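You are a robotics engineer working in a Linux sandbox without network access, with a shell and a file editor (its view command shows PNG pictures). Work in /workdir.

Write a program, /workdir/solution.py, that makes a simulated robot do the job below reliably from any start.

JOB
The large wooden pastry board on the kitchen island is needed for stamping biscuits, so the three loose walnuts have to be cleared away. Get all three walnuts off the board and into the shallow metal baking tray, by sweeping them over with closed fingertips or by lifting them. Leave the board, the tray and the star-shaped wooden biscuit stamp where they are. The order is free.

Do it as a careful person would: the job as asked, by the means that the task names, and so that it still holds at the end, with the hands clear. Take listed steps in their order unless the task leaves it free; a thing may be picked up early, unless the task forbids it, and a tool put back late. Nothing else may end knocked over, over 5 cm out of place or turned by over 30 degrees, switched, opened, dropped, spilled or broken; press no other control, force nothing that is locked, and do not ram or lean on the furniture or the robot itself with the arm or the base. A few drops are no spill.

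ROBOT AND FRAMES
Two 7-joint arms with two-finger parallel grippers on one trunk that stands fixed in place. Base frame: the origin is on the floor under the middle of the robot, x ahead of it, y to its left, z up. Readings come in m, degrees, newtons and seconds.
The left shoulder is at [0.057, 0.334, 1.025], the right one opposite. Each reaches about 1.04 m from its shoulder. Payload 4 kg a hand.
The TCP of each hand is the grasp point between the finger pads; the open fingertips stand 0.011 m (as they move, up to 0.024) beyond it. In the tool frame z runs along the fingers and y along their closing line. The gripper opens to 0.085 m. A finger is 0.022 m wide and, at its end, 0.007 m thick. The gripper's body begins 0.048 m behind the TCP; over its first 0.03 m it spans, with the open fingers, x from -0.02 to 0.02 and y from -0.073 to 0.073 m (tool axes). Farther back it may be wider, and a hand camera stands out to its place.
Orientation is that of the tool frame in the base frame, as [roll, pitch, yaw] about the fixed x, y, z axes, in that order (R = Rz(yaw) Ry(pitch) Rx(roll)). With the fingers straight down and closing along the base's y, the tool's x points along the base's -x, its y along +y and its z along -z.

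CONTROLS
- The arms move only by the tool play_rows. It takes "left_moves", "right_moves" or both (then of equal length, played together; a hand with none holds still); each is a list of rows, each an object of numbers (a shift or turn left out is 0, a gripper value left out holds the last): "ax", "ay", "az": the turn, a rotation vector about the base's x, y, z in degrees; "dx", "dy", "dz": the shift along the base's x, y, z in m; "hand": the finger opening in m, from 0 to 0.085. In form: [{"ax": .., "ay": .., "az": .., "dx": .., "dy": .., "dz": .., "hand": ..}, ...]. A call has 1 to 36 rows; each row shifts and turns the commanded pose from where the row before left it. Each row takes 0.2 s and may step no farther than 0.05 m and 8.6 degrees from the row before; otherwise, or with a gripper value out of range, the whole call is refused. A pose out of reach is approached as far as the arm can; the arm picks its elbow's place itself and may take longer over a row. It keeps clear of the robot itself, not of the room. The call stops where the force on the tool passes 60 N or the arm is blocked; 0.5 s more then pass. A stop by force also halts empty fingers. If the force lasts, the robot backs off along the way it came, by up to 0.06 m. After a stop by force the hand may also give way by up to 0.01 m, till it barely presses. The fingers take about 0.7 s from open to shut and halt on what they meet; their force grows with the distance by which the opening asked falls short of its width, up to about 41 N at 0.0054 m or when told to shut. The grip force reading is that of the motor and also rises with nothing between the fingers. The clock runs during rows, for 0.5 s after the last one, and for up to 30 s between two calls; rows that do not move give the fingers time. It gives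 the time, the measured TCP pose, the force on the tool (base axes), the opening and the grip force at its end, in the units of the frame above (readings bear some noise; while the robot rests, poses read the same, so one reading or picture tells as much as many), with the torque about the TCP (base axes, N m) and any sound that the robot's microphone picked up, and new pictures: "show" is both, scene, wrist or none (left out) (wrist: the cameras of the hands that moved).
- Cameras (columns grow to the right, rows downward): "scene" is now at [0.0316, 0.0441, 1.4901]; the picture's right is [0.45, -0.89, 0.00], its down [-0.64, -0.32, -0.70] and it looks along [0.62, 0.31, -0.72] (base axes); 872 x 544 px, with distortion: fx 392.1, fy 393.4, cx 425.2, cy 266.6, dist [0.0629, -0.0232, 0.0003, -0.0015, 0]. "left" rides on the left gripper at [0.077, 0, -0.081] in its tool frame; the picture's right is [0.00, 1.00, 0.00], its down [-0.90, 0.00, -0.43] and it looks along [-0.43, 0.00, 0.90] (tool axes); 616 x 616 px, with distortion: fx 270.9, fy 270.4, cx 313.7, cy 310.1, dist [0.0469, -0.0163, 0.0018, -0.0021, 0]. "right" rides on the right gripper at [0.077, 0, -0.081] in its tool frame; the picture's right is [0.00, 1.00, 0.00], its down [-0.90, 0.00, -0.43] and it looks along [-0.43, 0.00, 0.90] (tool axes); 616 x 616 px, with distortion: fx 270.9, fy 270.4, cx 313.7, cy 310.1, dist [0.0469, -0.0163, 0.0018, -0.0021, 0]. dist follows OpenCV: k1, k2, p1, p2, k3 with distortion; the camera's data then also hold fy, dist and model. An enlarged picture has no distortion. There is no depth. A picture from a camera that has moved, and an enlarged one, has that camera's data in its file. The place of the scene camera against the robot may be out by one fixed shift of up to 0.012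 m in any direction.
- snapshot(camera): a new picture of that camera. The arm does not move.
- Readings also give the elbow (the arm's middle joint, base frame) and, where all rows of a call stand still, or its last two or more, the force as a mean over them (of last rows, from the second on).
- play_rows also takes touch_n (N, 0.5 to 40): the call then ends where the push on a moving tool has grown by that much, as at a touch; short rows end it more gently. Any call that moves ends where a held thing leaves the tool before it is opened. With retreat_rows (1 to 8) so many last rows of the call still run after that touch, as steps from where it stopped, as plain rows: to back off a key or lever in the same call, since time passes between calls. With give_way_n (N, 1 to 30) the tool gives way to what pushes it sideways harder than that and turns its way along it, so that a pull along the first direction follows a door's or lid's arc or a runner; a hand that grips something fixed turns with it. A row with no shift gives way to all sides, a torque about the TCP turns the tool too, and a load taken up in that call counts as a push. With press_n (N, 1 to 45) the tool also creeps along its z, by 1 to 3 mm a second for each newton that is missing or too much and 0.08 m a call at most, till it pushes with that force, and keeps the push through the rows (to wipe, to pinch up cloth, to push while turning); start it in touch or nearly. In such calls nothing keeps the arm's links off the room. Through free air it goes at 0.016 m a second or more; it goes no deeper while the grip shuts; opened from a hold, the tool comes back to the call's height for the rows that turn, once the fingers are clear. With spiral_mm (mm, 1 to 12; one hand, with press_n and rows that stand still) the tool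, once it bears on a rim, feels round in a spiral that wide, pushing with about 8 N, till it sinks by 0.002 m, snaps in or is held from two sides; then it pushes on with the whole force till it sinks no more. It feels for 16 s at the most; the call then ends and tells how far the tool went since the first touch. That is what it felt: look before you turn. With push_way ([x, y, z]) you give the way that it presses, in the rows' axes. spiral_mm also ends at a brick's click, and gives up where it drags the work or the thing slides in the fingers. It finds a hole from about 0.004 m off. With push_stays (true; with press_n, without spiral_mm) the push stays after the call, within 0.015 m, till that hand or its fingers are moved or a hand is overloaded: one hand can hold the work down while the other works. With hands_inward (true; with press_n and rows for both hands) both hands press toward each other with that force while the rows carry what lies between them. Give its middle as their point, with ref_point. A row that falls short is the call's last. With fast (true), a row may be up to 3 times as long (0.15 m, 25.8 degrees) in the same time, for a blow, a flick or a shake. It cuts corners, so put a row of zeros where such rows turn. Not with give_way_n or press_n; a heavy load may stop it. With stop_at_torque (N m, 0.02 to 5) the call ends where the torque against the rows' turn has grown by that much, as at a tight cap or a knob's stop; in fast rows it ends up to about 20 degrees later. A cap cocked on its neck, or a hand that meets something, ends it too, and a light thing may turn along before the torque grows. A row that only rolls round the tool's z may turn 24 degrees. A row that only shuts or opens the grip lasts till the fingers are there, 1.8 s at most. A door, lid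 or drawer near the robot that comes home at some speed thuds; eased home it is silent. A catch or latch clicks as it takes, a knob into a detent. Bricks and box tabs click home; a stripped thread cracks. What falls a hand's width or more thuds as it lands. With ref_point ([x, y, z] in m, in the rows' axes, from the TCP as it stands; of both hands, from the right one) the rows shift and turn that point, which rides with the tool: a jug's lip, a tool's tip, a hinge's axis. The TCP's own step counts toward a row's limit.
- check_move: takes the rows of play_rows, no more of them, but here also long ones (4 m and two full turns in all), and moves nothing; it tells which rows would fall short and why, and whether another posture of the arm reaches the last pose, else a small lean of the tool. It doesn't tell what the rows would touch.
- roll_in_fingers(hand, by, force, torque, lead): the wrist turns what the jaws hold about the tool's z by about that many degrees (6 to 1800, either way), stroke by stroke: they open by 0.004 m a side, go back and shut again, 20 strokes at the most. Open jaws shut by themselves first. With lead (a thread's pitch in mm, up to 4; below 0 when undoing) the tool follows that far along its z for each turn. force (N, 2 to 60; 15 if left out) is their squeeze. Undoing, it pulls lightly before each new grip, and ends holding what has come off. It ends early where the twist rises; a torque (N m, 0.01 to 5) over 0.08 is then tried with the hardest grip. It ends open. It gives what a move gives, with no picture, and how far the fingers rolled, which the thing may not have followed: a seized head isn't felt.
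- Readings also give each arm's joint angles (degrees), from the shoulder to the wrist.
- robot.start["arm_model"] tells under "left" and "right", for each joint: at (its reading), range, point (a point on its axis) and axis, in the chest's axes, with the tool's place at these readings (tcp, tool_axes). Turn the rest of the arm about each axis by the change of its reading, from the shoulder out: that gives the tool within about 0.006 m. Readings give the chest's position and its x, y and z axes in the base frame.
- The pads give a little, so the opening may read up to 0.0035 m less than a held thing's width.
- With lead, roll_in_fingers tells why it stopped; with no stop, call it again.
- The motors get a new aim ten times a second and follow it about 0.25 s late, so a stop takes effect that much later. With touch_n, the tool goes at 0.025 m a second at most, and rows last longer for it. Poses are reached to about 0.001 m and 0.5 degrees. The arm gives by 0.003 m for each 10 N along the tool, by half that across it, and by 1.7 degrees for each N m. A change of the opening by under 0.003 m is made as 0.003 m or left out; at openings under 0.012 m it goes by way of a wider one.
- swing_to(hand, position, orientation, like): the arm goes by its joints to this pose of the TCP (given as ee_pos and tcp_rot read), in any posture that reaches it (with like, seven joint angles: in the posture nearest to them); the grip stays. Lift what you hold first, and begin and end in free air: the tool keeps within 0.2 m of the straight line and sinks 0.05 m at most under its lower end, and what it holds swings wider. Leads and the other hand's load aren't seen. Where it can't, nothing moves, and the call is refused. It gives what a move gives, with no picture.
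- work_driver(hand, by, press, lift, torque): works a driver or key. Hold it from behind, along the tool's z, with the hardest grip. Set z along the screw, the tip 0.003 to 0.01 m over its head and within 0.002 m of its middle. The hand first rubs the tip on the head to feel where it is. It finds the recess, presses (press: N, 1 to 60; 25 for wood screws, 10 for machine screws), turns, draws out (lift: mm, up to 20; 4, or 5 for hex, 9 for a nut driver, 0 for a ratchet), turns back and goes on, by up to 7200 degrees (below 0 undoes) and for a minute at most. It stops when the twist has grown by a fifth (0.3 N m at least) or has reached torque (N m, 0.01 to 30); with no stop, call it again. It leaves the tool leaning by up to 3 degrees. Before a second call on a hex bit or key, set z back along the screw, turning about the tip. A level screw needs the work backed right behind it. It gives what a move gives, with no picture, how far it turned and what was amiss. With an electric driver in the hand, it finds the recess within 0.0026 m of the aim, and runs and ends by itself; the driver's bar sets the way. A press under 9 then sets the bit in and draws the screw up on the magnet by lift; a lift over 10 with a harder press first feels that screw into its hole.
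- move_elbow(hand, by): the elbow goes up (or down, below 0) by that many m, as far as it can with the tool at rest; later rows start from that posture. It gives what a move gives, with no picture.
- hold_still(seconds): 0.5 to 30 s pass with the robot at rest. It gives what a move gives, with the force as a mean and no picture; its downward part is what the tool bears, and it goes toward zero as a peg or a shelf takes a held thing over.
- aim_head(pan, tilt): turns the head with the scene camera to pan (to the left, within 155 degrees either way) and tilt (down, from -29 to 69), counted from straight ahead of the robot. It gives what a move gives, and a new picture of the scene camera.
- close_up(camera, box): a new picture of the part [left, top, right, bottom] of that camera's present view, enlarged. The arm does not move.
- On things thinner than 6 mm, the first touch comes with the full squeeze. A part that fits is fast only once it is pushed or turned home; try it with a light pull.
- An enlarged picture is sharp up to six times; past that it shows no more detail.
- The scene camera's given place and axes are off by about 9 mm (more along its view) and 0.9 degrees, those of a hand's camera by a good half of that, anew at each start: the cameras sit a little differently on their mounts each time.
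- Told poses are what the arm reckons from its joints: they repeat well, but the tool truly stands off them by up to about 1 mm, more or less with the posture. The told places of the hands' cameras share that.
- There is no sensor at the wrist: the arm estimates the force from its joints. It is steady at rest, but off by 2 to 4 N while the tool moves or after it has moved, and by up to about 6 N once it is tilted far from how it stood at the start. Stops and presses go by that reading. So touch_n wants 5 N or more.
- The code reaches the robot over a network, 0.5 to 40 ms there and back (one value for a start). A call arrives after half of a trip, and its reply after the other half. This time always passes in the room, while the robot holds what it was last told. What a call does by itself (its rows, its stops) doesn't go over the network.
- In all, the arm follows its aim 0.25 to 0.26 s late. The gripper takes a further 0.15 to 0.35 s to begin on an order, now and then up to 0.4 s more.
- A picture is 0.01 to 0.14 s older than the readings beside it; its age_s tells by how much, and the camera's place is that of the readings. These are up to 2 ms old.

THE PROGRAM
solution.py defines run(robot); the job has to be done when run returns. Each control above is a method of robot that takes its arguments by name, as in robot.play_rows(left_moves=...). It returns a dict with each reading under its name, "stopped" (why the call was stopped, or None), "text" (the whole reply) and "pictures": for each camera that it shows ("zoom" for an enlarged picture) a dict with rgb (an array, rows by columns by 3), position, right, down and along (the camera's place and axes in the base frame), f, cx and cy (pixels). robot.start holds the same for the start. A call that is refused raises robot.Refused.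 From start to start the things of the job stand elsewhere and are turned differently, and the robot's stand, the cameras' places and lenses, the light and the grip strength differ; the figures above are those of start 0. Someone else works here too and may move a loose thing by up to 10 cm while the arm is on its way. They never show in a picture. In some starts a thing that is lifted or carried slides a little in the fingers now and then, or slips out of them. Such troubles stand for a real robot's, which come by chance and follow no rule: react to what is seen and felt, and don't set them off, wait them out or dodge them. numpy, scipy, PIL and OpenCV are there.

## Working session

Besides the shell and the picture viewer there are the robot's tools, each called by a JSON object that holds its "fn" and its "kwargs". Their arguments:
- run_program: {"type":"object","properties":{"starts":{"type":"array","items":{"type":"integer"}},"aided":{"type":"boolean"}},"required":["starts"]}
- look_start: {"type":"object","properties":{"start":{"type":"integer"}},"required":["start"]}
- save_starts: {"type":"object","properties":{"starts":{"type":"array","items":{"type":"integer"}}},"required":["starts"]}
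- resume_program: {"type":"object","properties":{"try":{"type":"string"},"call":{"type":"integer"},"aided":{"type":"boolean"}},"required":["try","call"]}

Start 0 reads:
time_s: 0.0
left_ee_pos: [0.4, 0.228, 1.1519]
left_tcp_rot: [-179.9, 0.0, -179.9]
left_ft_force: [0.0, 0.0, 0.0]
left_wrist_torque: [0.0, 0.0, 0.0]
left_gripper_width: 0.0851
left_finger_force: 0.0
left_joint angles: [-36.2, 14.8, -69.7, 79.7, 13.9, 94.8, 148.3]
left_elbow: [0.137, 0.3981, 1.4329]
right_ee_pos: [0.3666, -0.0828, 1.1512]
right_tcp_rot: [180.0, 0.0, -180.0]
right_ft_force: [0.0, 0.0, 0.0]
right_wrist_torque: [0.0, 0.0, 0.0]
right_gripper_width: 0.0851
right_finger_force: 0.1
right_joint angles: [37.6, 11.1, -1.4, 74.7, 0.3, 94.2, 141.1]
right_elbow: [0.1269, -0.2849, 1.4382]
chest position: [0.0001, -0.0, 1.0248]
chest axes: [[1.0, -0.0002, 0.0], [0.0002, 1.0, 0.0], [0.0, 0.0, 1.0]]
head pan, tilt: [26.7, 45.7]
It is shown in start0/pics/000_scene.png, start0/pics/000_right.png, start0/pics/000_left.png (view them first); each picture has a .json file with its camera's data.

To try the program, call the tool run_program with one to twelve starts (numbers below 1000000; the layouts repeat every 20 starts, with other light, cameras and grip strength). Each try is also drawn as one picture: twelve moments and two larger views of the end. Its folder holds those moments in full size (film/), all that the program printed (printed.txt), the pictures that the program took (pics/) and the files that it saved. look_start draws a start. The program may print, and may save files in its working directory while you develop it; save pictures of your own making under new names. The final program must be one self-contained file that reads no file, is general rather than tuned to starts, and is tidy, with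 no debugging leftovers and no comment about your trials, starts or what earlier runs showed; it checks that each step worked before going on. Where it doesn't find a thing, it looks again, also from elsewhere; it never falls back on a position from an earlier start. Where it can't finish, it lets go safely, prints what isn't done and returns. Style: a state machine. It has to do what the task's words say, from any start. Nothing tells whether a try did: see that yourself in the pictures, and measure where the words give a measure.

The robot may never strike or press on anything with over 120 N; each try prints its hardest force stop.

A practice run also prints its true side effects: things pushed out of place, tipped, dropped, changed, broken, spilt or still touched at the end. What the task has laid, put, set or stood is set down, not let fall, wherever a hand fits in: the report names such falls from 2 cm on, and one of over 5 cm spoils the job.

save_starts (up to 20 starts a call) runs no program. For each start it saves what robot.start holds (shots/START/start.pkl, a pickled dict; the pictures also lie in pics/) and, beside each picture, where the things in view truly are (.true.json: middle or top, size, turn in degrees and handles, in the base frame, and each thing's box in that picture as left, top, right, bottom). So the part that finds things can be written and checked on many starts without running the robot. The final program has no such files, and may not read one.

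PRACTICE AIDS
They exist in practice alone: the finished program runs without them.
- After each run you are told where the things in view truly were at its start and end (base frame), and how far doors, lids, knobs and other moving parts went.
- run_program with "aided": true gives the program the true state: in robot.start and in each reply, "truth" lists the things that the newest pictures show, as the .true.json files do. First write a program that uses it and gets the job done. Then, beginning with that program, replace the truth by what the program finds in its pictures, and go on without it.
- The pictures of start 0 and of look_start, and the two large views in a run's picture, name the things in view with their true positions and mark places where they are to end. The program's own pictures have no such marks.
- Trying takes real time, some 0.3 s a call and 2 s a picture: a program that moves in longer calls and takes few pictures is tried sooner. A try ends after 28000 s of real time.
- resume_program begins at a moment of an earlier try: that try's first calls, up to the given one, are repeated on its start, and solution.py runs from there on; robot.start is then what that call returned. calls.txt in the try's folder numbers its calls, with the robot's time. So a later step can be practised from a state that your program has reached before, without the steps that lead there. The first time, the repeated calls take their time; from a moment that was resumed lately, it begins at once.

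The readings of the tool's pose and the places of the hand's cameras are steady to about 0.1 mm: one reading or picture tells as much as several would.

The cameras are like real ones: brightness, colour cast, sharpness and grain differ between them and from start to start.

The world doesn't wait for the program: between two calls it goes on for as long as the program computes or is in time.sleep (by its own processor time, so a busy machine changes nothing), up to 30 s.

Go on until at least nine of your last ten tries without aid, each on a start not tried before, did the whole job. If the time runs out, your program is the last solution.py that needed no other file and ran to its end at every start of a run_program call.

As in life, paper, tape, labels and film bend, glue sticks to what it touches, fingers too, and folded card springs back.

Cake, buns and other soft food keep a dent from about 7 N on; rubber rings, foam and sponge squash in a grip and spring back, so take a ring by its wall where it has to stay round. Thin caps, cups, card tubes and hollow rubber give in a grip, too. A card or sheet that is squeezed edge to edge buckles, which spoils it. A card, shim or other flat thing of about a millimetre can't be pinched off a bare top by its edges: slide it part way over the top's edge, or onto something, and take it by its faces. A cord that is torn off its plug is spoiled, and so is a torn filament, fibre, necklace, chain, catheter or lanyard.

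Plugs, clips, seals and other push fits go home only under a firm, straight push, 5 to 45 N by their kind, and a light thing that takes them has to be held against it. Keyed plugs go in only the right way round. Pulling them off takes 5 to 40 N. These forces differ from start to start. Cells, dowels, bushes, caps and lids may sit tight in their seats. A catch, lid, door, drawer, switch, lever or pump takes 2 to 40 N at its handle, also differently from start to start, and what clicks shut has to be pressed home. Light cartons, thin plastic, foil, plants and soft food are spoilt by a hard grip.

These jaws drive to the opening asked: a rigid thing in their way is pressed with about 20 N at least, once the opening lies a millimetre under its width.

```bash
cd /workdir; ls -laR . | head -50; cat start0/pics/*.json; nproc; free -g; python3 -V; pip list 2>/dev/null
```

```text
.:
total 16
drwxr-xr-x  4 agent agent 4096 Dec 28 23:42 .
drwxr-xr-x 22 root  root  4096 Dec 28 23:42 ..
drwxr-xr-x  2 agent agent 4096 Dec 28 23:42 pics
drwxr-xr-x  3 agent agent 4096 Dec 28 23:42 start0

./pics:
total 8
drwxr-xr-x 2 agent agent 4096 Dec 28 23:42 .
drwxr-xr-x 4 agent agent 4096 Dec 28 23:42 ..

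./start0:
total 12
drwxr-xr-x 3 agent agent 4096 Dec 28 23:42 .
drwxr-xr-x 4 agent agent 4096 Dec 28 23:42 ..
drwxr-xr-x 2 agent agent 4096 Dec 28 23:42 pics

./start0/pics:
total 1468
drwxr-xr-x 2 agent agent   4096 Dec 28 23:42 .
drwxr-xr-x 3 agent agent   4096 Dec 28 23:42 ..
-rw-r--r-- 1 agent agent    273 Jan  1  1970 000_left.json
-rw-r--r-- 1 agent agent 438585 Jan  1  1970 000_left.png
-rw-r--r-- 1 agent agent    275 Jan  1  1970 000_right.json
-rw-r--r-- 1 agent agent 433595 Jan  1  1970 000_right.png
-rw-r--r-- 1 agent agent    277 Jan  1  1970 000_scene.json
-rw-r--r-- 1 agent agent 603672 Jan  1  1970 000_scene.png
{"position": [0.322, 0.2278, 1.2327], "right": [-0.0025, 1.0, 0.0006], "down": [0.9021, 0.0019, 0.4317], "along": [0.4317, 0.0016, -0.9021], "f": 270.9, "cx": 313.7, "cy": 310.1, "fy": 270.4, "dist": [0.0469, -0.0163, 0.0018, -0.0021, 0], "model": "radial", "age_s": 0.089}{"position": [0.2904, -0.0832, 1.2323], "right": [-0.0016, 1.0, 0.0017], "down": [0.9021, 0.0007, 0.4314], "along": [0.4314, 0.0022, -0.9021], "f": 270.9, "cx": 313.7, "cy": 310.1, "fy": 270.4, "dist": [0.0469, -0.0163, 0.0018, -0.0021, 0], "model": "radial", "age_s": 0.071}{"position": [0.0316, 0.0441, 1.4901], "right": [0.4496, -0.8933, 0.0], "down": [-0.6394, -0.3218, -0.6983], "along": [0.6238, 0.3139, -0.7158], "f": 392.1, "cx": 425.2, "cy": 266.6, "fy": 393.4, "dist": [0.0629, -0.0232, 0.0003, -0.0015, 0], "model": "radial", "age_s": 0.074}2
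               total        used        free      shared  buff/cache   available
Mem:               3           0           3           0           0           3
Swap:              0           0           0
Python 3.13.15
```

View /workdir/start0/pics/000_scene.png

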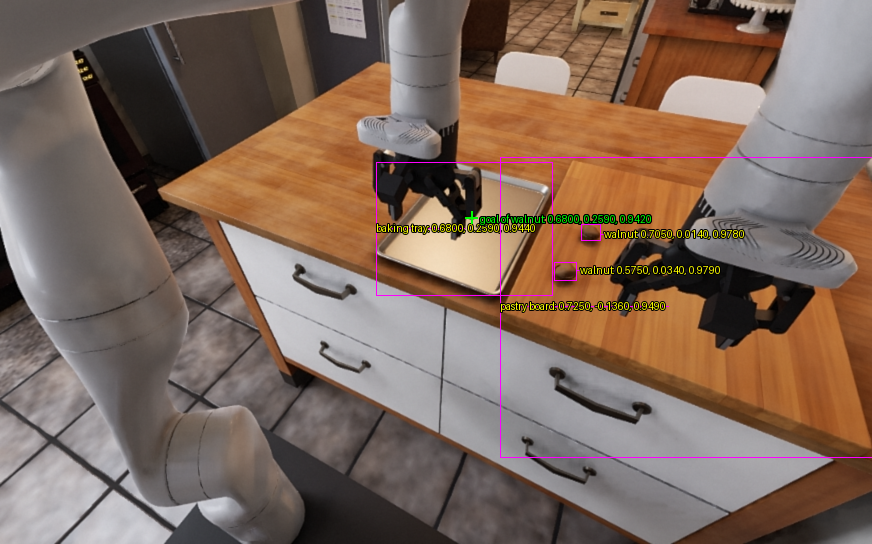

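View /workdir/start0/pics/000_right.png

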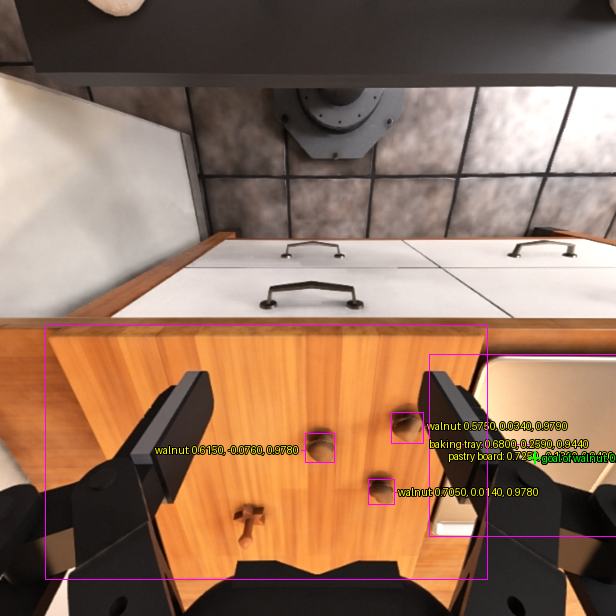

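View /workdir/start0/pics/000_left.png

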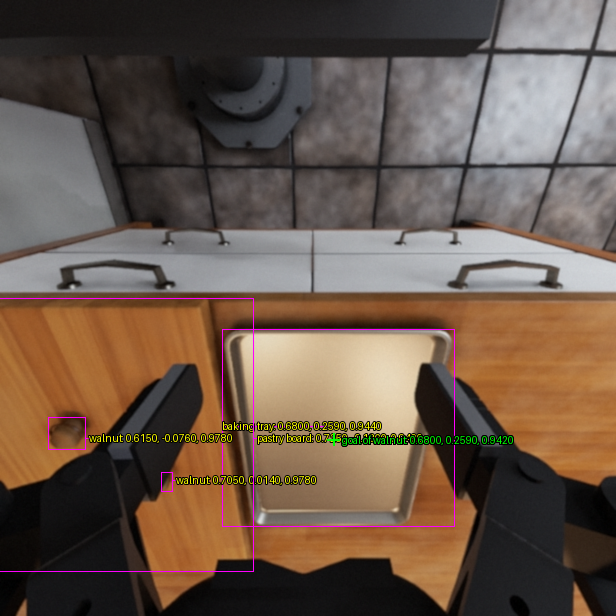

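{"fn": "save_starts", "kwargs": {"starts": [0,1,2,3,4,5,6,7,8,9,10,11,12,13,14,15,16,17,18,19]}}

```text
shots/0: start.pkl, pics/000_scene.true.json, pics/000_right.true.json, pics/000_left.true.json
shots/1: start.pkl, pics/000_scene.true.json, pics/000_right.true.json, pics/000_left.true.json
shots/2: start.pkl, pics/000_scene.true.json, pics/000_right.true.json, pics/000_left.true.json
shots/3: start.pkl, pics/000_scene.true.json, pics/000_right.true.json, pics/000_left.true.json
shots/4: start.pkl, pics/000_scene.true.json, pics/000_right.true.json, pics/000_left.true.json
shots/5: start.pkl, pics/000_scene.true.json, pics/000_right.true.json, pics/000_left.true.json
shots/6: start.pkl, pics/000_scene.true.json, pics/000_right.true.json, pics/000_left.true.json
shots/7: start.pkl, pics/000_scene.true.json, pics/000_right.true.json, pics/000_left.true.json
shots/8: start.pkl, pics/000_scene.true.json, pics/000_right.true.json, pics/000_left.true.json
shots/9: start.pkl, pics/000_scene.true.json, pics/000_right.true.json, pics/000_left.true.json
shots/10: start.pkl, pics/000_scene.true.json, pics/000_right.true.json, pics/000_left.true.json
shots/11: start.pkl, pics/000_scene.true.json, pics/000_right.true.json, pics/000_left.true.json
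shots/12: start.pkl, pics/000_scene.true.json, pics/000_right.true.json, pics/000_left.true.json
shots/13: start.pkl, pics/000_scene.true.json, pics/000_right.true.json, pics/000_left.true.json
shots/14: start.pkl, pics/000_scene.true.json, pics/000_right.true.json, pics/000_left.true.json
shots/15: start.pkl, pics/000_scene.true.json, pics/000_right.true.json, pics/000_left.true.json
shots/16: start.pkl, pics/000_scene.true.json, pics/000_right.true.json, pics/000_left.true.json
shots/17: start.pkl, pics/000_scene.true.json, pics/000_right.true.json, pics/000_left.true.json
shots/18: start.pkl, pics/000_scene.true.json, pics/000_right.true.json, pics/000_left.true.json
shots/19: start.pkl, pics/000_scene.true.json, pics/000_right.true.json, pics/000_left.true.json
```

```bash
cd /workdir; ls shots/0 shots/0/pics; cat shots/0/pics/*.true.json; python3 -c "
import pickle,numpy as np
s=pickle.load(open('shots/0/start.pkl','rb'))
for k,v in s.items():
    if k=='pictures':
        for c,p in v.items(): print(c,{a:(b if a!='rgb' else b.shape) for a,b in p.items()})
    else: print(k,repr(v))
"; python3 -c "import cv2,scipy,numpy,PIL;print(cv2.__version__,scipy.__version__,numpy.__version__,PIL.__version__)"; python3 -c "import sklearn"; python3 -c "import torch"; python3 -c "import matplotlib"
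```

```text
shots/0:
pics
start.pkl

shots/0/pics:
000_left.json
000_left.png
000_left.true.json
000_right.json
000_right.png
000_right.true.json
000_scene.json
000_scene.png
000_scene.true.json
{"time_s": 0.0, "things": [{"name": "walnut", "centre": [0.575, 0.034, 0.979], "size": [0.036, 0.031, 0.031], "yaw": -90.0, "tilt": 0, "foot_top_z": [0.963, 0.994]}, {"name": "baking tray", "centre": [0.68, 0.259, 0.944], "size": [0.39, 0.27, 0.018], "yaw": 0.0, "tilt": 0, "foot_top_z": [0.935, 0.953], "box": [222, 329, 454, 526]}, {"name": "walnut", "centre": [0.705, 0.014, 0.978], "size": [0.034, 0.029, 0.029], "yaw": -90.0, "tilt": 0, "foot_top_z": [0.963, 0.992], "box": [161, 472, 172, 491]}, {"name": "walnut", "centre": [0.615, -0.076, 0.978], "size": [0.035, 0.03, 0.03], "yaw": -90.0, "tilt": 0, "foot_top_z": [0.963, 0.993], "box": [48, 417, 85, 449]}, {"name": "pastry board", "centre": [0.725, -0.136, 0.949], "size": [0.49, 0.55, 0.028], "yaw": -90.0, "tilt": 0, "foot_top_z": [0.935, 0.963], "box": [-10, 298, 253, 571]}]}{"time_s": 0.0, "things": [{"name": "walnut", "centre": [0.575, 0.034, 0.979], "size": [0.036, 0.031, 0.031], "yaw": -90.0, "tilt": 0, "foot_top_z": [0.963, 0.994], "box": [391, 412, 423, 443]}, {"name": "baking tray", "centre": [0.68, 0.259, 0.944], "size": [0.39, 0.27, 0.018], "yaw": 0.0, "tilt": 0, "foot_top_z": [0.935, 0.953], "box": [429, 354, 634, 536]}, {"name": "walnut", "centre": [0.705, 0.014, 0.978], "size": [0.034, 0.029, 0.029], "yaw": -90.0, "tilt": 0, "foot_top_z": [0.963, 0.992], "box": [368, 479, 394, 504]}, {"name": "walnut", "centre": [0.615, -0.076, 0.978], "size": [0.035, 0.03, 0.03], "yaw": -90.0, "tilt": 0, "foot_top_z": [0.963, 0.993], "box": [305, 433, 334, 462]}, {"name": "pastry board", "centre": [0.725, -0.136, 0.949], "size":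 [0.49, 0.55, 0.028], "yaw": -90.0, "tilt": 0, "foot_top_z": [0.935, 0.963], "box": [45, 325, 487, 579]}]}{"time_s": 0.0, "things": [{"name": "walnut", "centre": [0.575, 0.034, 0.979], "size": [0.036, 0.031, 0.031], "yaw": -90.0, "tilt": 0, "foot_top_z": [0.963, 0.994], "box": [554, 262, 576, 280]}, {"name": "baking tray", "centre": [0.68, 0.259, 0.944], "size": [0.39, 0.27, 0.018], "yaw": 0.0, "tilt": 0, "foot_top_z": [0.935, 0.953], "box": [376, 162, 552, 295]}, {"name": "walnut", "centre": [0.705, 0.014, 0.978], "size": [0.034, 0.029, 0.029], "yaw": -90.0, "tilt": 0, "foot_top_z": [0.963, 0.992], "box": [581, 224, 600, 240]}, {"name": "walnut", "centre": [0.615, -0.076, 0.978], "size": [0.035, 0.03, 0.03], "yaw": -90.0, "tilt": 0, "foot_top_z": [0.963, 0.993]}, {"name": "pastry board", "centre": [0.725, -0.136, 0.949], "size": [0.49, 0.55, 0.028], "yaw": -90.0, "tilt": 0, "foot_top_z": [0.935, 0.963], "box": [500, 157, 873, 457]}]}stopped None
text 'time_s: 0.0\nleft_ee_pos: [0.4, 0.228, 1.1519]\nleft_tcp_rot: [-179.9, 0.0, -179.9]\nleft_ft_force: [0.0, 0.0, 0.0]\nleft_wrist_torque: [0.0, 0.0, 0.0]\nleft_gripper_width: 0.0851\nleft_finger_force: 0.0\nleft_joint angles: [-36.2, 14.8, -69.7, 79.7, 13.9, 94.8, 148.3]\nleft_elbow: [0.137, 0.3981, 1.4329]\nright_ee_pos: [0.3666, -0.0828, 1.1512]\nright_tcp_rot: [180.0, 0.0, -180.0]\nright_ft_force: [0.0, 0.0, 0.0]\nright_wrist_torque: [0.0, 0.0, 0.0]\nright_gripper_width: 0.0851\nright_finger_force: 0.1\nright_joint angles: [37.6, 11.1, -1.4, 74.7, 0.3, 94.2, 141.1]\nright_elbow: [0.1269, -0.2849, 1.4382]\nchest position: [0.0001, -0.0, 1.0248]\nchest axes: [[1.0, -0.0002, 0.0], [0.0002, 1.0, 0.0], [0.0, 0.0, 1.0]]\nhead pan, tilt: [26.7, 45.7]'
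time_s 0.0
left_ee_pos [0.4, 0.228, 1.1519]
left_tcp_rot [-179.9, 0.0, -179.9]
left_ft_force [0.0, 0.0, 0.0]
left_wrist_torque [0.0, 0.0, 0.0]
left_gripper_width 0.0851
left_finger_force 0.0
left_joint angles [-36.2, 14.8, -69.7, 79.7, 13.9, 94.8, 148.3]
left_elbow [0.137, 0.3981, 1.4329]
right_ee_pos [0.3666, -0.0828, 1.1512]
right_tcp_rot [180.0, 0.0, -180.0]
right_ft_force [0.0, 0.0, 0.0]
right_wrist_torque [0.0, 0.0, 0.0]
right_gripper_width 0.0851
right_finger_force 0.1
right_joint angles [37.6, 11.1, -1.4, 74.7, 0.3, 94.2, 141.1]
right_elbow [0.1269, -0.2849, 1.4382]
chest position [0.0001, -0.0, 1.0248]
chest axes [[1.0, -0.0002, 0.0], [0.0002, 1.0, 0.0], [0.0, 0.0, 1.0]]
head pan, tilt [26.7, 45.7]
scene {'position': array([0.0316, 0.0441, 1.4901]), 'right': array([ 0.4496, -0.8933,  0.    ]), 'down': array([-0.6394, -0.3218, -0.6983]), 'along': array([ 0.6238,  0.3139, -0.7158]), 'f': 392.1, 'cx': 425.2, 'cy': 266.6, 'fy': 393.4, 'dist': array([ 0.0629, -0.0232,  0.0003, -0.0015,  0.    ]), 'model': 'radial', 'age_s': 0.074, 'rgb': (544, 872, 3)}
right {'position': array([ 0.2904, -0.0832,  1.2323]), 'right': array([-0.0016,  1.    ,  0.0017]), 'down': array([9.021e-01, 7.000e-04, 4.314e-01]), 'along': array([ 0.4314,  0.0022, -0.9021]), 'f': 270.9, 'cx': 313.7, 'cy': 310.1, 'fy': 270.4, 'dist': array([ 0.0469, -0.0163,  0.0018, -0.0021,  0.    ]), 'model': 'radial', 'age_s': 0.071, 'rgb': (616, 616, 3)}
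left {'position': array([0.322 , 0.2278, 1.2327]), 'right': array([-2.5e-03,  1.0e+00,  6.0e-04]), 'down': array([0.9021, 0.0019, 0.4317]), 'along': array([ 0.4317,  0.0016, -0.9021]), 'f': 270.9, 'cx': 313.7, 'cy': 310.1, 'fy': 270.4, 'dist': array([ 0.0469, -0.0163,  0.0018, -0.0021,  0.    ]), 'model': 'radial', 'age_s': 0.089, 'rgb': (616, 616, 3)}
arm_model {'left': {'at': [-36.24, 14.84, -69.72, 79.71, 13.93, 94.84, 148.29], 'range': [[-175.0, 175.0], [-126.0, 126.0], [-175.0, 175.0], [2.0, 145.0], [-175.0, 175.0], [-117.0, 117.0], [-175.0, 175.0]], 'point': [[0.06, 0.33, -0.1284], [0.0568, 0.3343, 0.0], [0.0965, 0.3713, 0.2034], [0.1366, 0.398, 0.4083], [0.3101, 0.2839, 0.4276], [0.3999, 0.2284, 0.4366], [0.3999, 0.2281, 0.2691]], 'axis': [[0.0, 0.0, -1.0], [-0.5912, 0.8066, 0.0], [0.2066, 0.1514, 0.9666], [0.5264, 0.8156, -0.2403], [0.8484, -0.5225, 0.0853], [0.5244, 0.8515, -0.0005], [0.0005, -0.0009, -1.0]], 'slides': [False, False, False, False, False, False, False], 'tcp': [0.3999, 0.228, 0.1271], 'tool_axes': [[-1.0, -0.0014, -0.0005], [-0.0014, 1.0, -0.0009], [0.0005, -0.0009, -1.0]]}, 'right': {'at': [37.6, 11.07, -1.4, 74.74, 0.26, 94.19, 141.1], 'range': [[-175.0, 175.0], [-126.0, 126.0], [-175.0, 175.0], [2.0, 145.0], [-175.0, 175.0], [-117.0, 117.0], [-175.0, 175.0]], 'point': [[0.06, -0.33, -0.1284], [0.0633, -0.3343, 0.0], [0.0992, -0.3147, 0.2065], [0.1272, -0.285, 0.413], [0.2848, -0.1494, 0.4282], [0.3669, -0.0828, 0.4359], [0.3668, -0.0827, 0.2685]], 'axis': [[0.0, 0.0, 1.0], [-0.6102, 0.7923, 0.0], [-0.1522, -0.1172, -0.9814], [-0.6289, 0.7775, 0.0047], [-0.7756, -0.627, -0.073], [-0.6287, 0.7777, 0.0002], [0.0001, -0.0001, 1.0]], 'slides': [False, False, False, False, False, False, False], 'tcp': [0.3668, -0.0827, 0.1264], 'tool_axes': [[-1.0,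 -0.0008, 0.0001], [-0.0008, 1.0, 0.0001], [-0.0001, 0.0001, -1.0]]}}
4.12.0 1.16.1 2.3.5 12.3.0Traceback (most recent call last):
  File "<string>", line 1, in <module>
    import sklearn
ModuleNotFoundError: No module named 'sklearn'
Traceback (most recent call last):
  File "<string>", line 1, in <module>
    import torch
ModuleNotFoundError: No module named 'torch'
Traceback (most recent call last):
  File "<string>", line 1, in <module>
    import matplotlib
ModuleNotFoundError: No module named 'matplotlib'
```

```bash
cd /workdir; cat > summ.py <<'E'
import pickle,json,numpy as np,glob,cv2
for i in range(20):
    s=pickle.load(open(f'shots/{i}/start.pkl','rb'))
    th={}
    for c in ['scene','left','right']:
        for t in json.load(open(f'shots/{i}/pics/000_{c}.true.json'))['things']:
            th[(t['name'],tuple(t['centre']))]=t
    print('==',i,s['left_ee_pos'],s['left_tcp_rot'],s['right_ee_pos'],s['right_tcp_rot'],s['head pan, tilt'],s['chest position'],s['pictures']['scene']['position'],s['pictures']['scene']['f'],s['pictures']['left']['f'])
    for k in sorted(th):
        t=th[k];print('   ',t['name'],t['centre'],t['size'],t['yaw'],t['tilt'],t['foot_top_z'])
for c,nm in [('scene','sc'),('left','l'),('right','r')]:
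    ims=[pickle.load(open(f'shots/{i}/start.pkl','rb'))['pictures'][c]['rgb'] for i in range(20)]
    w=480 if c=='scene' else 380
    ims=[cv2.resize(m,(w,int(w*m.shape[0]/m.shape[1])),interpolation=cv2.INTER_AREA) for m in ims]
    n=4 if c=='scene' else 5
    M=np.vstack([np.hstack(ims[r:r+n]) for r in range(0,20,n)])
    cv2.imwrite(f'm_{nm}.png',M[...,::-1])
E
python3 summ.py
```

```text
== 0 [0.4, 0.228, 1.1519] [-179.9, 0.0, -179.9] [0.3666, -0.0828, 1.1512] [180.0, 0.0, -180.0] [26.7, 45.7] [0.0001, -0.0, 1.0248] [0.0316 0.0441 1.4901] 392.1 270.9
    baking tray [0.68, 0.259, 0.944] [0.39, 0.27, 0.018] 0.0 0 [0.935, 0.953]
    pastry board [0.725, -0.136, 0.949] [0.49, 0.55, 0.028] -90.0 0 [0.935, 0.963]
    walnut [0.575, 0.034, 0.979] [0.036, 0.031, 0.031] -90.0 0 [0.963, 0.994]
    walnut [0.615, -0.076, 0.978] [0.035, 0.03, 0.03] -90.0 0 [0.963, 0.993]
    walnut [0.705, 0.014, 0.978] [0.034, 0.029, 0.029] -90.0 0 [0.963, 0.992]
== 1 [0.3571, 0.12, 1.1517] [180.0, 0.0, -179.9] [0.419, -0.1899, 1.1517] [179.9, 0.1, -180.0] [4.8, 38.8] [0.0001, -0.0001, 1.0248] [0.0488 0.0088 1.5024] 451.4 270.9
    baking tray [0.694, 0.211, 0.944] [0.39, 0.27, 0.018] 120.0 0 [0.935, 0.953]
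    pastry board [0.777, -0.285, 0.949] [0.49, 0.55, 0.028] -90.0 0 [0.935, 0.963]
    walnut [0.627, -0.115, 0.979] [0.036, 0.031, 0.031] -90.0 0 [0.963, 0.994]
    walnut [0.667, -0.225, 0.978] [0.035, 0.03, 0.03] -90.0 0 [0.963, 0.993]
    walnut [0.757, -0.135, 0.978] [0.034, 0.029, 0.029] -90.0 0 [0.963, 0.992]
== 2 [0.3339, 0.1734, 1.2061] [-180.0, 0.0, -180.0] [0.36, -0.1117, 1.151] [-179.9, 0.0, 180.0] [17.3, 33.7] [0.0001, 0.0, 1.0248] [0.0485 0.0325 1.512 ] 414.6 270.9
    baking tray [0.73, 0.235, 0.944] [0.39, 0.27, 0.018] 0.0 0 [0.935, 0.953]
    walnut [0.625, 0.01, 0.979] [0.036, 0.031, 0.031] -90.0 0 [0.963, 0.994]
    walnut [0.665, -0.1, 0.978] [0.035, 0.03, 0.03] -90.0 0 [0.963, 0.993]
    walnut [0.755, -0.01, 0.978] [0.034, 0.029, 0.029] -90.0 0 [0.963, 0.992]
== 3 [0.3724, 0.2697, 1.1514] [-180.0, 0.0, -180.0] [0.3639, -0.0962, 1.1518] [180.0, 0.1, -180.0] [27.1, 46.6] [0.0001, -0.0002, 1.0247] [0.0304 0.0442 1.4886] 370.4 270.9
    baking tray [0.64, 0.335, 0.944] [0.39, 0.27, 0.018] -3.0 0 [0.935, 0.953]
    pastry board [0.725, -0.088, 0.949] [0.49, 0.55, 0.028] -90.0 0 [0.935, 0.963]
    walnut [0.575, 0.082, 0.979] [0.036, 0.031, 0.031] -90.0 0 [0.963, 0.994]
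    walnut [0.615, -0.028, 0.978] [0.035, 0.03, 0.03] -90.0 0 [0.963, 0.993]
    walnut [0.705, 0.062, 0.978] [0.034, 0.029, 0.029] -90.0 0 [0.963, 0.992]
== 4 [0.3002, 0.2269, 1.234] [-180.0, 0.0, 180.0] [0.3636, -0.096, 1.1944] [-180.0, 0.0, -180.0] [25.5, 50.0] [0.0, -0.0, 1.0246] [0.0279 0.0399 1.4829] 409.8 270.9
    baking tray [0.669, 0.396, 0.944] [0.39, 0.27, 0.018] 154.0 0 [0.935, 0.953]
    pastry board [0.725, -0.114, 0.949] [0.49, 0.55, 0.028] -90.0 0 [0.935, 0.963]
    walnut [0.575, 0.056, 0.979] [0.036, 0.031, 0.031] -90.0 0 [0.963, 0.994]
    walnut [0.615, -0.054, 0.978] [0.035, 0.03, 0.03] -90.0 0 [0.963, 0.993]
    walnut [0.705, 0.036, 0.978] [0.034, 0.029, 0.029] -90.0 0 [0.963, 0.992]
== 5 [0.4151, 0.1978, 1.1513] [-180.0, 0.1, 179.9] [0.3552, -0.1233, 1.1516] [-180.0, 0.0, 180.0] [27.7, 35.7] [0.0001, 0.0, 1.0248] [0.0394 0.0501 1.5081] 359.9 270.9
    baking tray [0.713, 0.305, 0.944] [0.39, 0.27, 0.018] -7.0 0 [0.935, 0.953]
    walnut [0.625, 0.015, 0.979] [0.036, 0.031, 0.031] -90.0 0 [0.963, 0.994]
    walnut [0.665, -0.095, 0.978] [0.035, 0.03, 0.03] -90.0 0 [0.963, 0.993]
    walnut [0.755, -0.005, 0.978] [0.034, 0.029, 0.029] -90.0 0 [0.963, 0.992]
== 6 [0.3943, 0.2366, 1.152] [179.9, 0.2, -179.9] [0.3577, -0.116, 1.1514] [-180.0, 0.0, -180.0] [24.3, 44.5] [0.0001, 0.0, 1.0247] [0.0346 0.0409 1.4921] 363.2 270.9
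    baking tray [0.689, 0.31, 0.944] [0.39, 0.27, 0.018] -14.0 0 [0.935, 0.953]
    pastry board [0.725, -0.185, 0.949] [0.49, 0.55, 0.028] -90.0 0 [0.935, 0.963]
    walnut [0.575, -0.015, 0.979] [0.036, 0.031, 0.031] -90.0 0 [0.963, 0.994]
    walnut [0.615, -0.125, 0.978] [0.035, 0.03, 0.03] -90.0 0 [0.963, 0.993]
    walnut [0.705, -0.035, 0.978] [0.034, 0.029, 0.029] -90.0 0 [0.963, 0.992]
== 7 [0.3396, 0.1633, 1.1808] [-180.0, 0.1, -179.9] [0.4006, -0.226, 1.1516] [-180.0, 0.0, -180.0] [6.5, 41.9] [-0.0, 0.0001, 1.0247] [0.0455 0.0115 1.4968] 434.5 270.9
    baking tray [0.55, 0.228, 0.944] [0.39, 0.27, 0.018] -1.0 0 [0.935, 0.953]
    biscuit barrel [0.531, -0.605, 1.172] [0.164, 0.164, 0.165] -145.0 0 [1.09, 1.255]
    boiled sweet [0.667, -0.584, 1.124] [0.024, 0.02, 0.013] 95.0 37 [1.111, 1.137]
    boiled sweet [0.669, -0.55, 1.122] [0.024, 0.02, 0.013] 67.0 25 [1.111, 1.132]
    boiled sweet [0.67, -0.571, 1.115] [0.024, 0.02, 0.013] 2.0 1 [1.109, 1.122]
    boiled sweet [0.675, -0.578, 1.102] [0.024, 0.02, 0.013] -67.0 0 [1.096, 1.109]
    boiled sweet [0.677, -0.546, 1.109] [0.024, 0.02, 0.013] 6.0 49 [1.093, 1.124]
    boiled sweet [0.7, -0.537, 1.116] [0.024, 0.02, 0.013] 61.0 43 [1.101, 1.132]
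    boiled sweet [0.707, -0.544, 1.107] [0.024, 0.02, 0.013] 14.0 47 [1.093, 1.12]
    pastry board [0.634, -0.235, 0.949] [0.49, 0.55, 0.028] -90.0 0 [0.935, 0.963]
    star biscuit stamp [0.694, -0.288, 0.988] [0.051, 0.053, 0.05] -90.0 0 [0.963, 1.013]
    walnut [0.484, -0.065, 0.979] [0.036, 0.031, 0.031] -90.0 0 [0.963, 0.994]
    walnut [0.524, -0.175, 0.978] [0.035, 0.03, 0.03] -90.0 0 [0.963, 0.993]
    walnut [0.614, -0.085, 0.978] [0.034, 0.029, 0.029] -90.0 0 [0.963, 0.992]
== 8 [0.3506, 0.1367, 1.2234] [-180.0, 0.0, 180.0] [0.428, -0.1691, 1.1515] [-180.0, 0.0, -180.0] [25.5, 51.8] [0.0001, -0.0, 1.0247] [0.0258 0.039  1.4801] 338.6 270.9
    baking tray [0.667, 0.265, 0.944] [0.39, 0.27, 0.018] 162.0 0 [0.935, 0.953]
    pastry board [0.682, -0.235, 0.949] [0.49, 0.55, 0.028] -90.0 0 [0.935, 0.963]
    star biscuit stamp [0.742, -0.288, 0.988] [0.051, 0.053, 0.05] -90.0 0 [0.963, 1.013]
    walnut [0.532, -0.065, 0.979] [0.036, 0.031, 0.031] -90.0 0 [0.963, 0.994]
    walnut [0.572, -0.175, 0.978] [0.035, 0.03, 0.03] -90.0 0 [0.963, 0.993]
    walnut [0.662, -0.085, 0.978] [0.034, 0.029, 0.029] -90.0 0 [0.963, 0.992]
== 9 [0.4268, 0.1718, 1.1514] [-180.0, 0.0, -180.0] [0.399, -0.2289, 1.1513] [-179.8, 0.1, -179.9] [-7.6, 48.6] [0.0, 0.0001, 1.0249] [ 0.0379 -0.0126  1.4853] 353.2 270.9
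    baking tray [0.555, 0.16, 0.944] [0.39, 0.27, 0.018] 0.0 0 [0.935, 0.953]
    biscuit barrel [0.531, -0.605, 1.172] [0.164, 0.164, 0.165] -145.0 0 [1.09, 1.255]
    biscuit barrel lid [0.531, -0.605, 1.28] [0.168, 0.168, 0.066] -43.0 0 [1.247, 1.313]
    boiled sweet [0.667, -0.584, 1.124] [0.024, 0.02, 0.013] 95.0 37 [1.111, 1.137]
    boiled sweet [0.669, -0.55, 1.122] [0.024, 0.02, 0.013] 67.0 25 [1.111, 1.132]
    boiled sweet [0.67, -0.571, 1.115] [0.024, 0.02, 0.013] 2.0 1 [1.109, 1.122]
    boiled sweet [0.675, -0.578, 1.102] [0.024, 0.02, 0.013] -67.0 0 [1.096, 1.109]
    glass trivet [0.289, -0.57, 1.191] [0.135, 0.135, 0.007] -80.0 0 [1.188, 1.195]
    pastry board [0.6, -0.235, 0.949] [0.49, 0.55, 0.028] -90.0 0 [0.935, 0.963]
    star biscuit stamp [0.66, -0.288, 0.988] [0.051, 0.053, 0.05] -90.0 0 [0.963, 1.013]
    sugar pot [0.289, -0.57, 1.139] [0.09, 0.09, 0.098] -85.0 0 [1.09, 1.188]
    walnut [0.45, -0.065, 0.979] [0.036, 0.031, 0.031] -90.0 0 [0.963, 0.994]
    walnut [0.49, -0.175, 0.978] [0.035, 0.03, 0.03] -90.0 0 [0.963, 0.993]
    walnut [0.58, -0.085, 0.978] [0.034, 0.029, 0.029] -90.0 0 [0.963, 0.992]
== 10 [0.3582, 0.115, 1.1518] [180.0, 0.1, 180.0] [0.409, -0.2102, 1.1519] [-180.0, 0.1, -180.0] [21.5, 37.4] [0.0001, -0.0001, 1.0247] [0.0429 0.039  1.5049] 342.5 270.9
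    baking tray [0.611, 0.197, 0.944] [0.39, 0.27, 0.018] 173.0 0 [0.935, 0.953]
    pastry board [0.653, -0.235, 0.949] [0.49, 0.55, 0.028] -90.0 0 [0.935, 0.963]
    star biscuit stamp [0.713, -0.288, 0.988] [0.051, 0.053, 0.05] -90.0 0 [0.963, 1.013]
    walnut [0.503, -0.065, 0.979] [0.036, 0.031, 0.031] -90.0 0 [0.963, 0.994]
    walnut [0.543, -0.175, 0.978] [0.035, 0.03, 0.03] -90.0 0 [0.963, 0.993]
    walnut [0.633, -0.085, 0.978] [0.034, 0.029, 0.029] -90.0 0 [0.963, 0.992]
== 11 [0.3433, 0.154, 1.1884] [-180.0, 0.0, -180.0] [0.4165, -0.1944, 1.1508] [-179.8, -0.1, 180.0] [6.8, 49.7] [-0.0, -0.0001, 1.0247] [0.0367 0.011  1.4834] 340.3 270.9
    baking tray [0.684, 0.299, 0.944] [0.39, 0.27, 0.018] 177.0 0 [0.935, 0.953]
    biscuit barrel [0.631, -0.555, 1.172] [0.164, 0.164, 0.165] -145.0 0 [1.09, 1.255]
    biscuit barrel lid [0.631, -0.555, 1.28] [0.168, 0.168, 0.066] -43.0 0 [1.247, 1.313]
    glass trivet [0.389, -0.52, 1.191] [0.135, 0.135, 0.007] -80.0 0 [1.188, 1.195]
    pastry board [0.703, -0.185, 0.949] [0.49, 0.55, 0.028] -90.0 0 [0.935, 0.963]
    star biscuit stamp [0.763, -0.238, 0.988] [0.051, 0.053, 0.05] -90.0 0 [0.963, 1.013]
    sugar pot [0.389, -0.52, 1.139] [0.09, 0.09, 0.098] -85.0 0 [1.09, 1.188]
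    walnut [0.553, -0.015, 0.979] [0.036, 0.031, 0.031] -90.0 0 [0.963, 0.994]
    walnut [0.593, -0.125, 0.978] [0.035, 0.03, 0.03] -90.0 0 [0.963, 0.993]
    walnut [0.683, -0.035, 0.978] [0.034, 0.029, 0.029] -90.0 0 [0.963, 0.992]
== 12 [0.4253, 0.175, 1.1513] [-180.0, 0.0, 179.9] [0.4184, -0.1906, 1.1516] [-180.0, 0.0, -180.0] [6.5, 34.7] [0.0, -0.0, 1.0246] [0.0519 0.0122 1.51  ] 444.9 270.9
    baking tray [0.711, 0.211, 0.944] [0.39, 0.27, 0.018] -166.0 0 [0.935, 0.953]
    boiled sweet [0.669, -0.55, 1.122] [0.024, 0.02, 0.013] 67.0 25 [1.111, 1.132]
    boiled sweet [0.677, -0.546, 1.109] [0.024, 0.02, 0.013] 6.0 49 [1.093, 1.124]
    boiled sweet [0.7, -0.537, 1.116] [0.024, 0.02, 0.013] 61.0 43 [1.101, 1.132]
    pastry board [0.746, -0.235, 0.949] [0.49, 0.55, 0.028] -90.0 0 [0.935, 0.963]
    star biscuit stamp [0.806, -0.288, 0.988] [0.051, 0.053, 0.05] -90.0 0 [0.963, 1.013]
    walnut [0.596, -0.065, 0.979] [0.036, 0.031, 0.031] -90.0 0 [0.963, 0.994]
    walnut [0.636, -0.175, 0.978] [0.035, 0.03, 0.03] -90.0 0 [0.963, 0.993]
    walnut [0.726, -0.085, 0.978] [0.034, 0.029, 0.029] -90.0 0 [0.963, 0.992]
== 13 [0.3213, 0.1973, 1.2004] [179.9, 0.0, -179.8] [0.3538, -0.128, 1.1515] [179.9, 0.0, -180.0] [7.9, 34.9] [-0.0002, 0.0, 1.0247] [0.0514 0.015  1.5096] 432.6 270.9
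    baking tray [0.661, 0.308, 0.944] [0.39, 0.27, 0.018] -81.0 0 [0.935, 0.953]
    pastry board [0.725, -0.186, 0.949] [0.49, 0.55, 0.028] -90.0 0 [0.935, 0.963]
    walnut [0.575, -0.016, 0.979] [0.036, 0.031, 0.031] -90.0 0 [0.963, 0.994]
    walnut [0.615, -0.126, 0.978] [0.035, 0.03, 0.03] -90.0 0 [0.963, 0.993]
    walnut [0.705, -0.036, 0.978] [0.034, 0.029, 0.029] -90.0 0 [0.963, 0.992]
== 14 [0.3527, 0.1294, 1.1516] [-179.9, 0.1, 179.9] [0.3991, -0.2274, 1.1517] [179.9, 0.0, -179.9] [-0.9, 44.2] [-0.0001, -0.0, 1.0248] [ 0.0437 -0.0016  1.4927] 426.9 270.9
    baking tray [0.766, 0.184, 0.944] [0.39, 0.27, 0.018] -177.0 0 [0.935, 0.953]
    biscuit barrel [0.581, -0.605, 1.172] [0.164, 0.164, 0.165] -145.0 0 [1.09, 1.255]
    biscuit barrel lid [0.581, -0.605, 1.28] [0.168, 0.168, 0.066] -43.0 0 [1.247, 1.313]
    walnut [0.655, -0.065, 0.979] [0.036, 0.031, 0.031] -90.0 0 [0.963, 0.994]
    walnut [0.695, -0.175, 0.978] [0.035, 0.03, 0.03] -90.0 0 [0.963, 0.993]
    walnut [0.785, -0.085, 0.978] [0.034, 0.029, 0.029] -90.0 0 [0.963, 0.992]
== 15 [0.3565, 0.1203, 1.1515] [180.0, 0.0, 179.9] [0.3115, -0.211, 1.2329] [-180.0, 0.0, 179.9] [-14.0, 53.2] [0.0002, -0.0001, 1.0248] [ 0.0302 -0.0215  1.4779] 346.9 270.9
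    baking tray [0.729, 0.11, 0.944] [0.39, 0.27, 0.018] 0.0 0 [0.935, 0.953]
    glass trivet [0.339, -0.62, 1.191] [0.135, 0.135, 0.007] -80.0 0 [1.188, 1.195]
    sugar pot [0.339, -0.62, 1.139] [0.09, 0.09, 0.098] -85.0 0 [1.09, 1.188]
    walnut [0.624, -0.115, 0.979] [0.036, 0.031, 0.031] -90.0 0 [0.963, 0.994]
    walnut [0.664, -0.225, 0.978] [0.035, 0.03, 0.03] -90.0 0 [0.963, 0.993]
    walnut [0.754, -0.135, 0.978] [0.034, 0.029, 0.029] -90.0 0 [0.963, 0.992]
== 16 [0.4258, 0.1729, 1.1508] [180.0, -0.1, 179.9] [0.3452, -0.1494, 1.18] [-180.0, 0.0, 179.9] [10.6, 36.7] [-0.0001, 0.0001, 1.0251] [0.0492 0.0198 1.5063] 368.6 270.9
    baking tray [0.648, 0.3, 0.944] [0.39, 0.27, 0.018] 8.0 0 [0.935, 0.953]
    pastry board [0.675, -0.172, 0.949] [0.49, 0.55, 0.028] -90.0 0 [0.935, 0.963]
    star biscuit stamp [0.735, -0.225, 0.988] [0.051, 0.053, 0.05] -90.0 0 [0.963, 1.013]
    walnut [0.525, -0.002, 0.979] [0.036, 0.031, 0.031] -90.0 0 [0.963, 0.994]
    walnut [0.565, -0.112, 0.978] [0.035, 0.03, 0.03] -90.0 0 [0.963, 0.993]
    walnut [0.655, -0.022, 0.978] [0.034, 0.029, 0.029] -90.0 0 [0.963, 0.992]
== 17 [0.3433, 0.154, 1.2285] [-180.0, -0.1, 180.0] [0.3285, -0.1835, 1.2042] [180.0, 0.0, 180.0] [17.5, 35.4] [0.0002, 0.0, 1.0249] [0.0471 0.0325 1.5087] 426.4 270.9
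    baking tray [0.706, 0.256, 0.944] [0.39, 0.27, 0.018] -36.0 0 [0.935, 0.953]
    walnut [0.647, -0.065, 0.979] [0.036, 0.031, 0.031] -90.0 0 [0.963, 0.994]
    walnut [0.687, -0.175, 0.978] [0.035, 0.03, 0.03] -90.0 0 [0.963, 0.993]
    walnut [0.777, -0.085, 0.978] [0.034, 0.029, 0.029] -90.0 0 [0.963, 0.992]
== 18 [0.3456, 0.1505, 1.2011] [-179.9, 0.0, -179.8] [0.4275, -0.1705, 1.1515] [180.0, 0.1, -180.0] [12.8, 44.3] [0.0, -0.0, 1.0247] [0.041  0.0221 1.4924] 376.7 270.9
    baking tray [0.636, 0.29, 0.944] [0.39, 0.27, 0.018] 0.0 0 [0.935, 0.953]
    pastry board [0.725, -0.182, 0.949] [0.49, 0.55, 0.028] -90.0 0 [0.935, 0.963]
    star biscuit stamp [0.785, -0.235, 0.988] [0.051, 0.053, 0.05] -90.0 0 [0.963, 1.013]
    walnut [0.575, -0.012, 0.979] [0.036, 0.031, 0.031] -90.0 0 [0.963, 0.994]
    walnut [0.615, -0.122, 0.978] [0.035, 0.03, 0.03] -90.0 0 [0.963, 0.993]
    walnut [0.705, -0.032, 0.978] [0.034, 0.029, 0.029] -90.0 0 [0.963, 0.992]
== 19 [0.3818, 0.256, 1.2008] [-180.0, 0.0, 179.9] [0.3709, -0.0633, 1.1787] [-180.0, 0.0, -179.9] [26.0, 41.3] [0.0, -0.0, 1.0247] [0.0364 0.045  1.4978] 391.7 270.9
    baking tray [0.596, 0.387, 0.944] [0.39, 0.27, 0.018] 160.0 0 [0.935, 0.953]
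    pastry board [0.675, -0.07, 0.949] [0.49, 0.55, 0.028] -90.0 0 [0.935, 0.963]
    star biscuit stamp [0.735, -0.123, 0.988] [0.051, 0.053, 0.05] -90.0 0 [0.963, 1.013]
    walnut [0.525, 0.1, 0.979] [0.036, 0.031, 0.031] -90.0 0 [0.963, 0.994]
    walnut [0.565, -0.01, 0.978] [0.035, 0.03, 0.03] -90.0 0 [0.963, 0.993]
    walnut [0.655, 0.08, 0.978] [0.034, 0.029, 0.029] -90.0 0 [0.963, 0.992]
```

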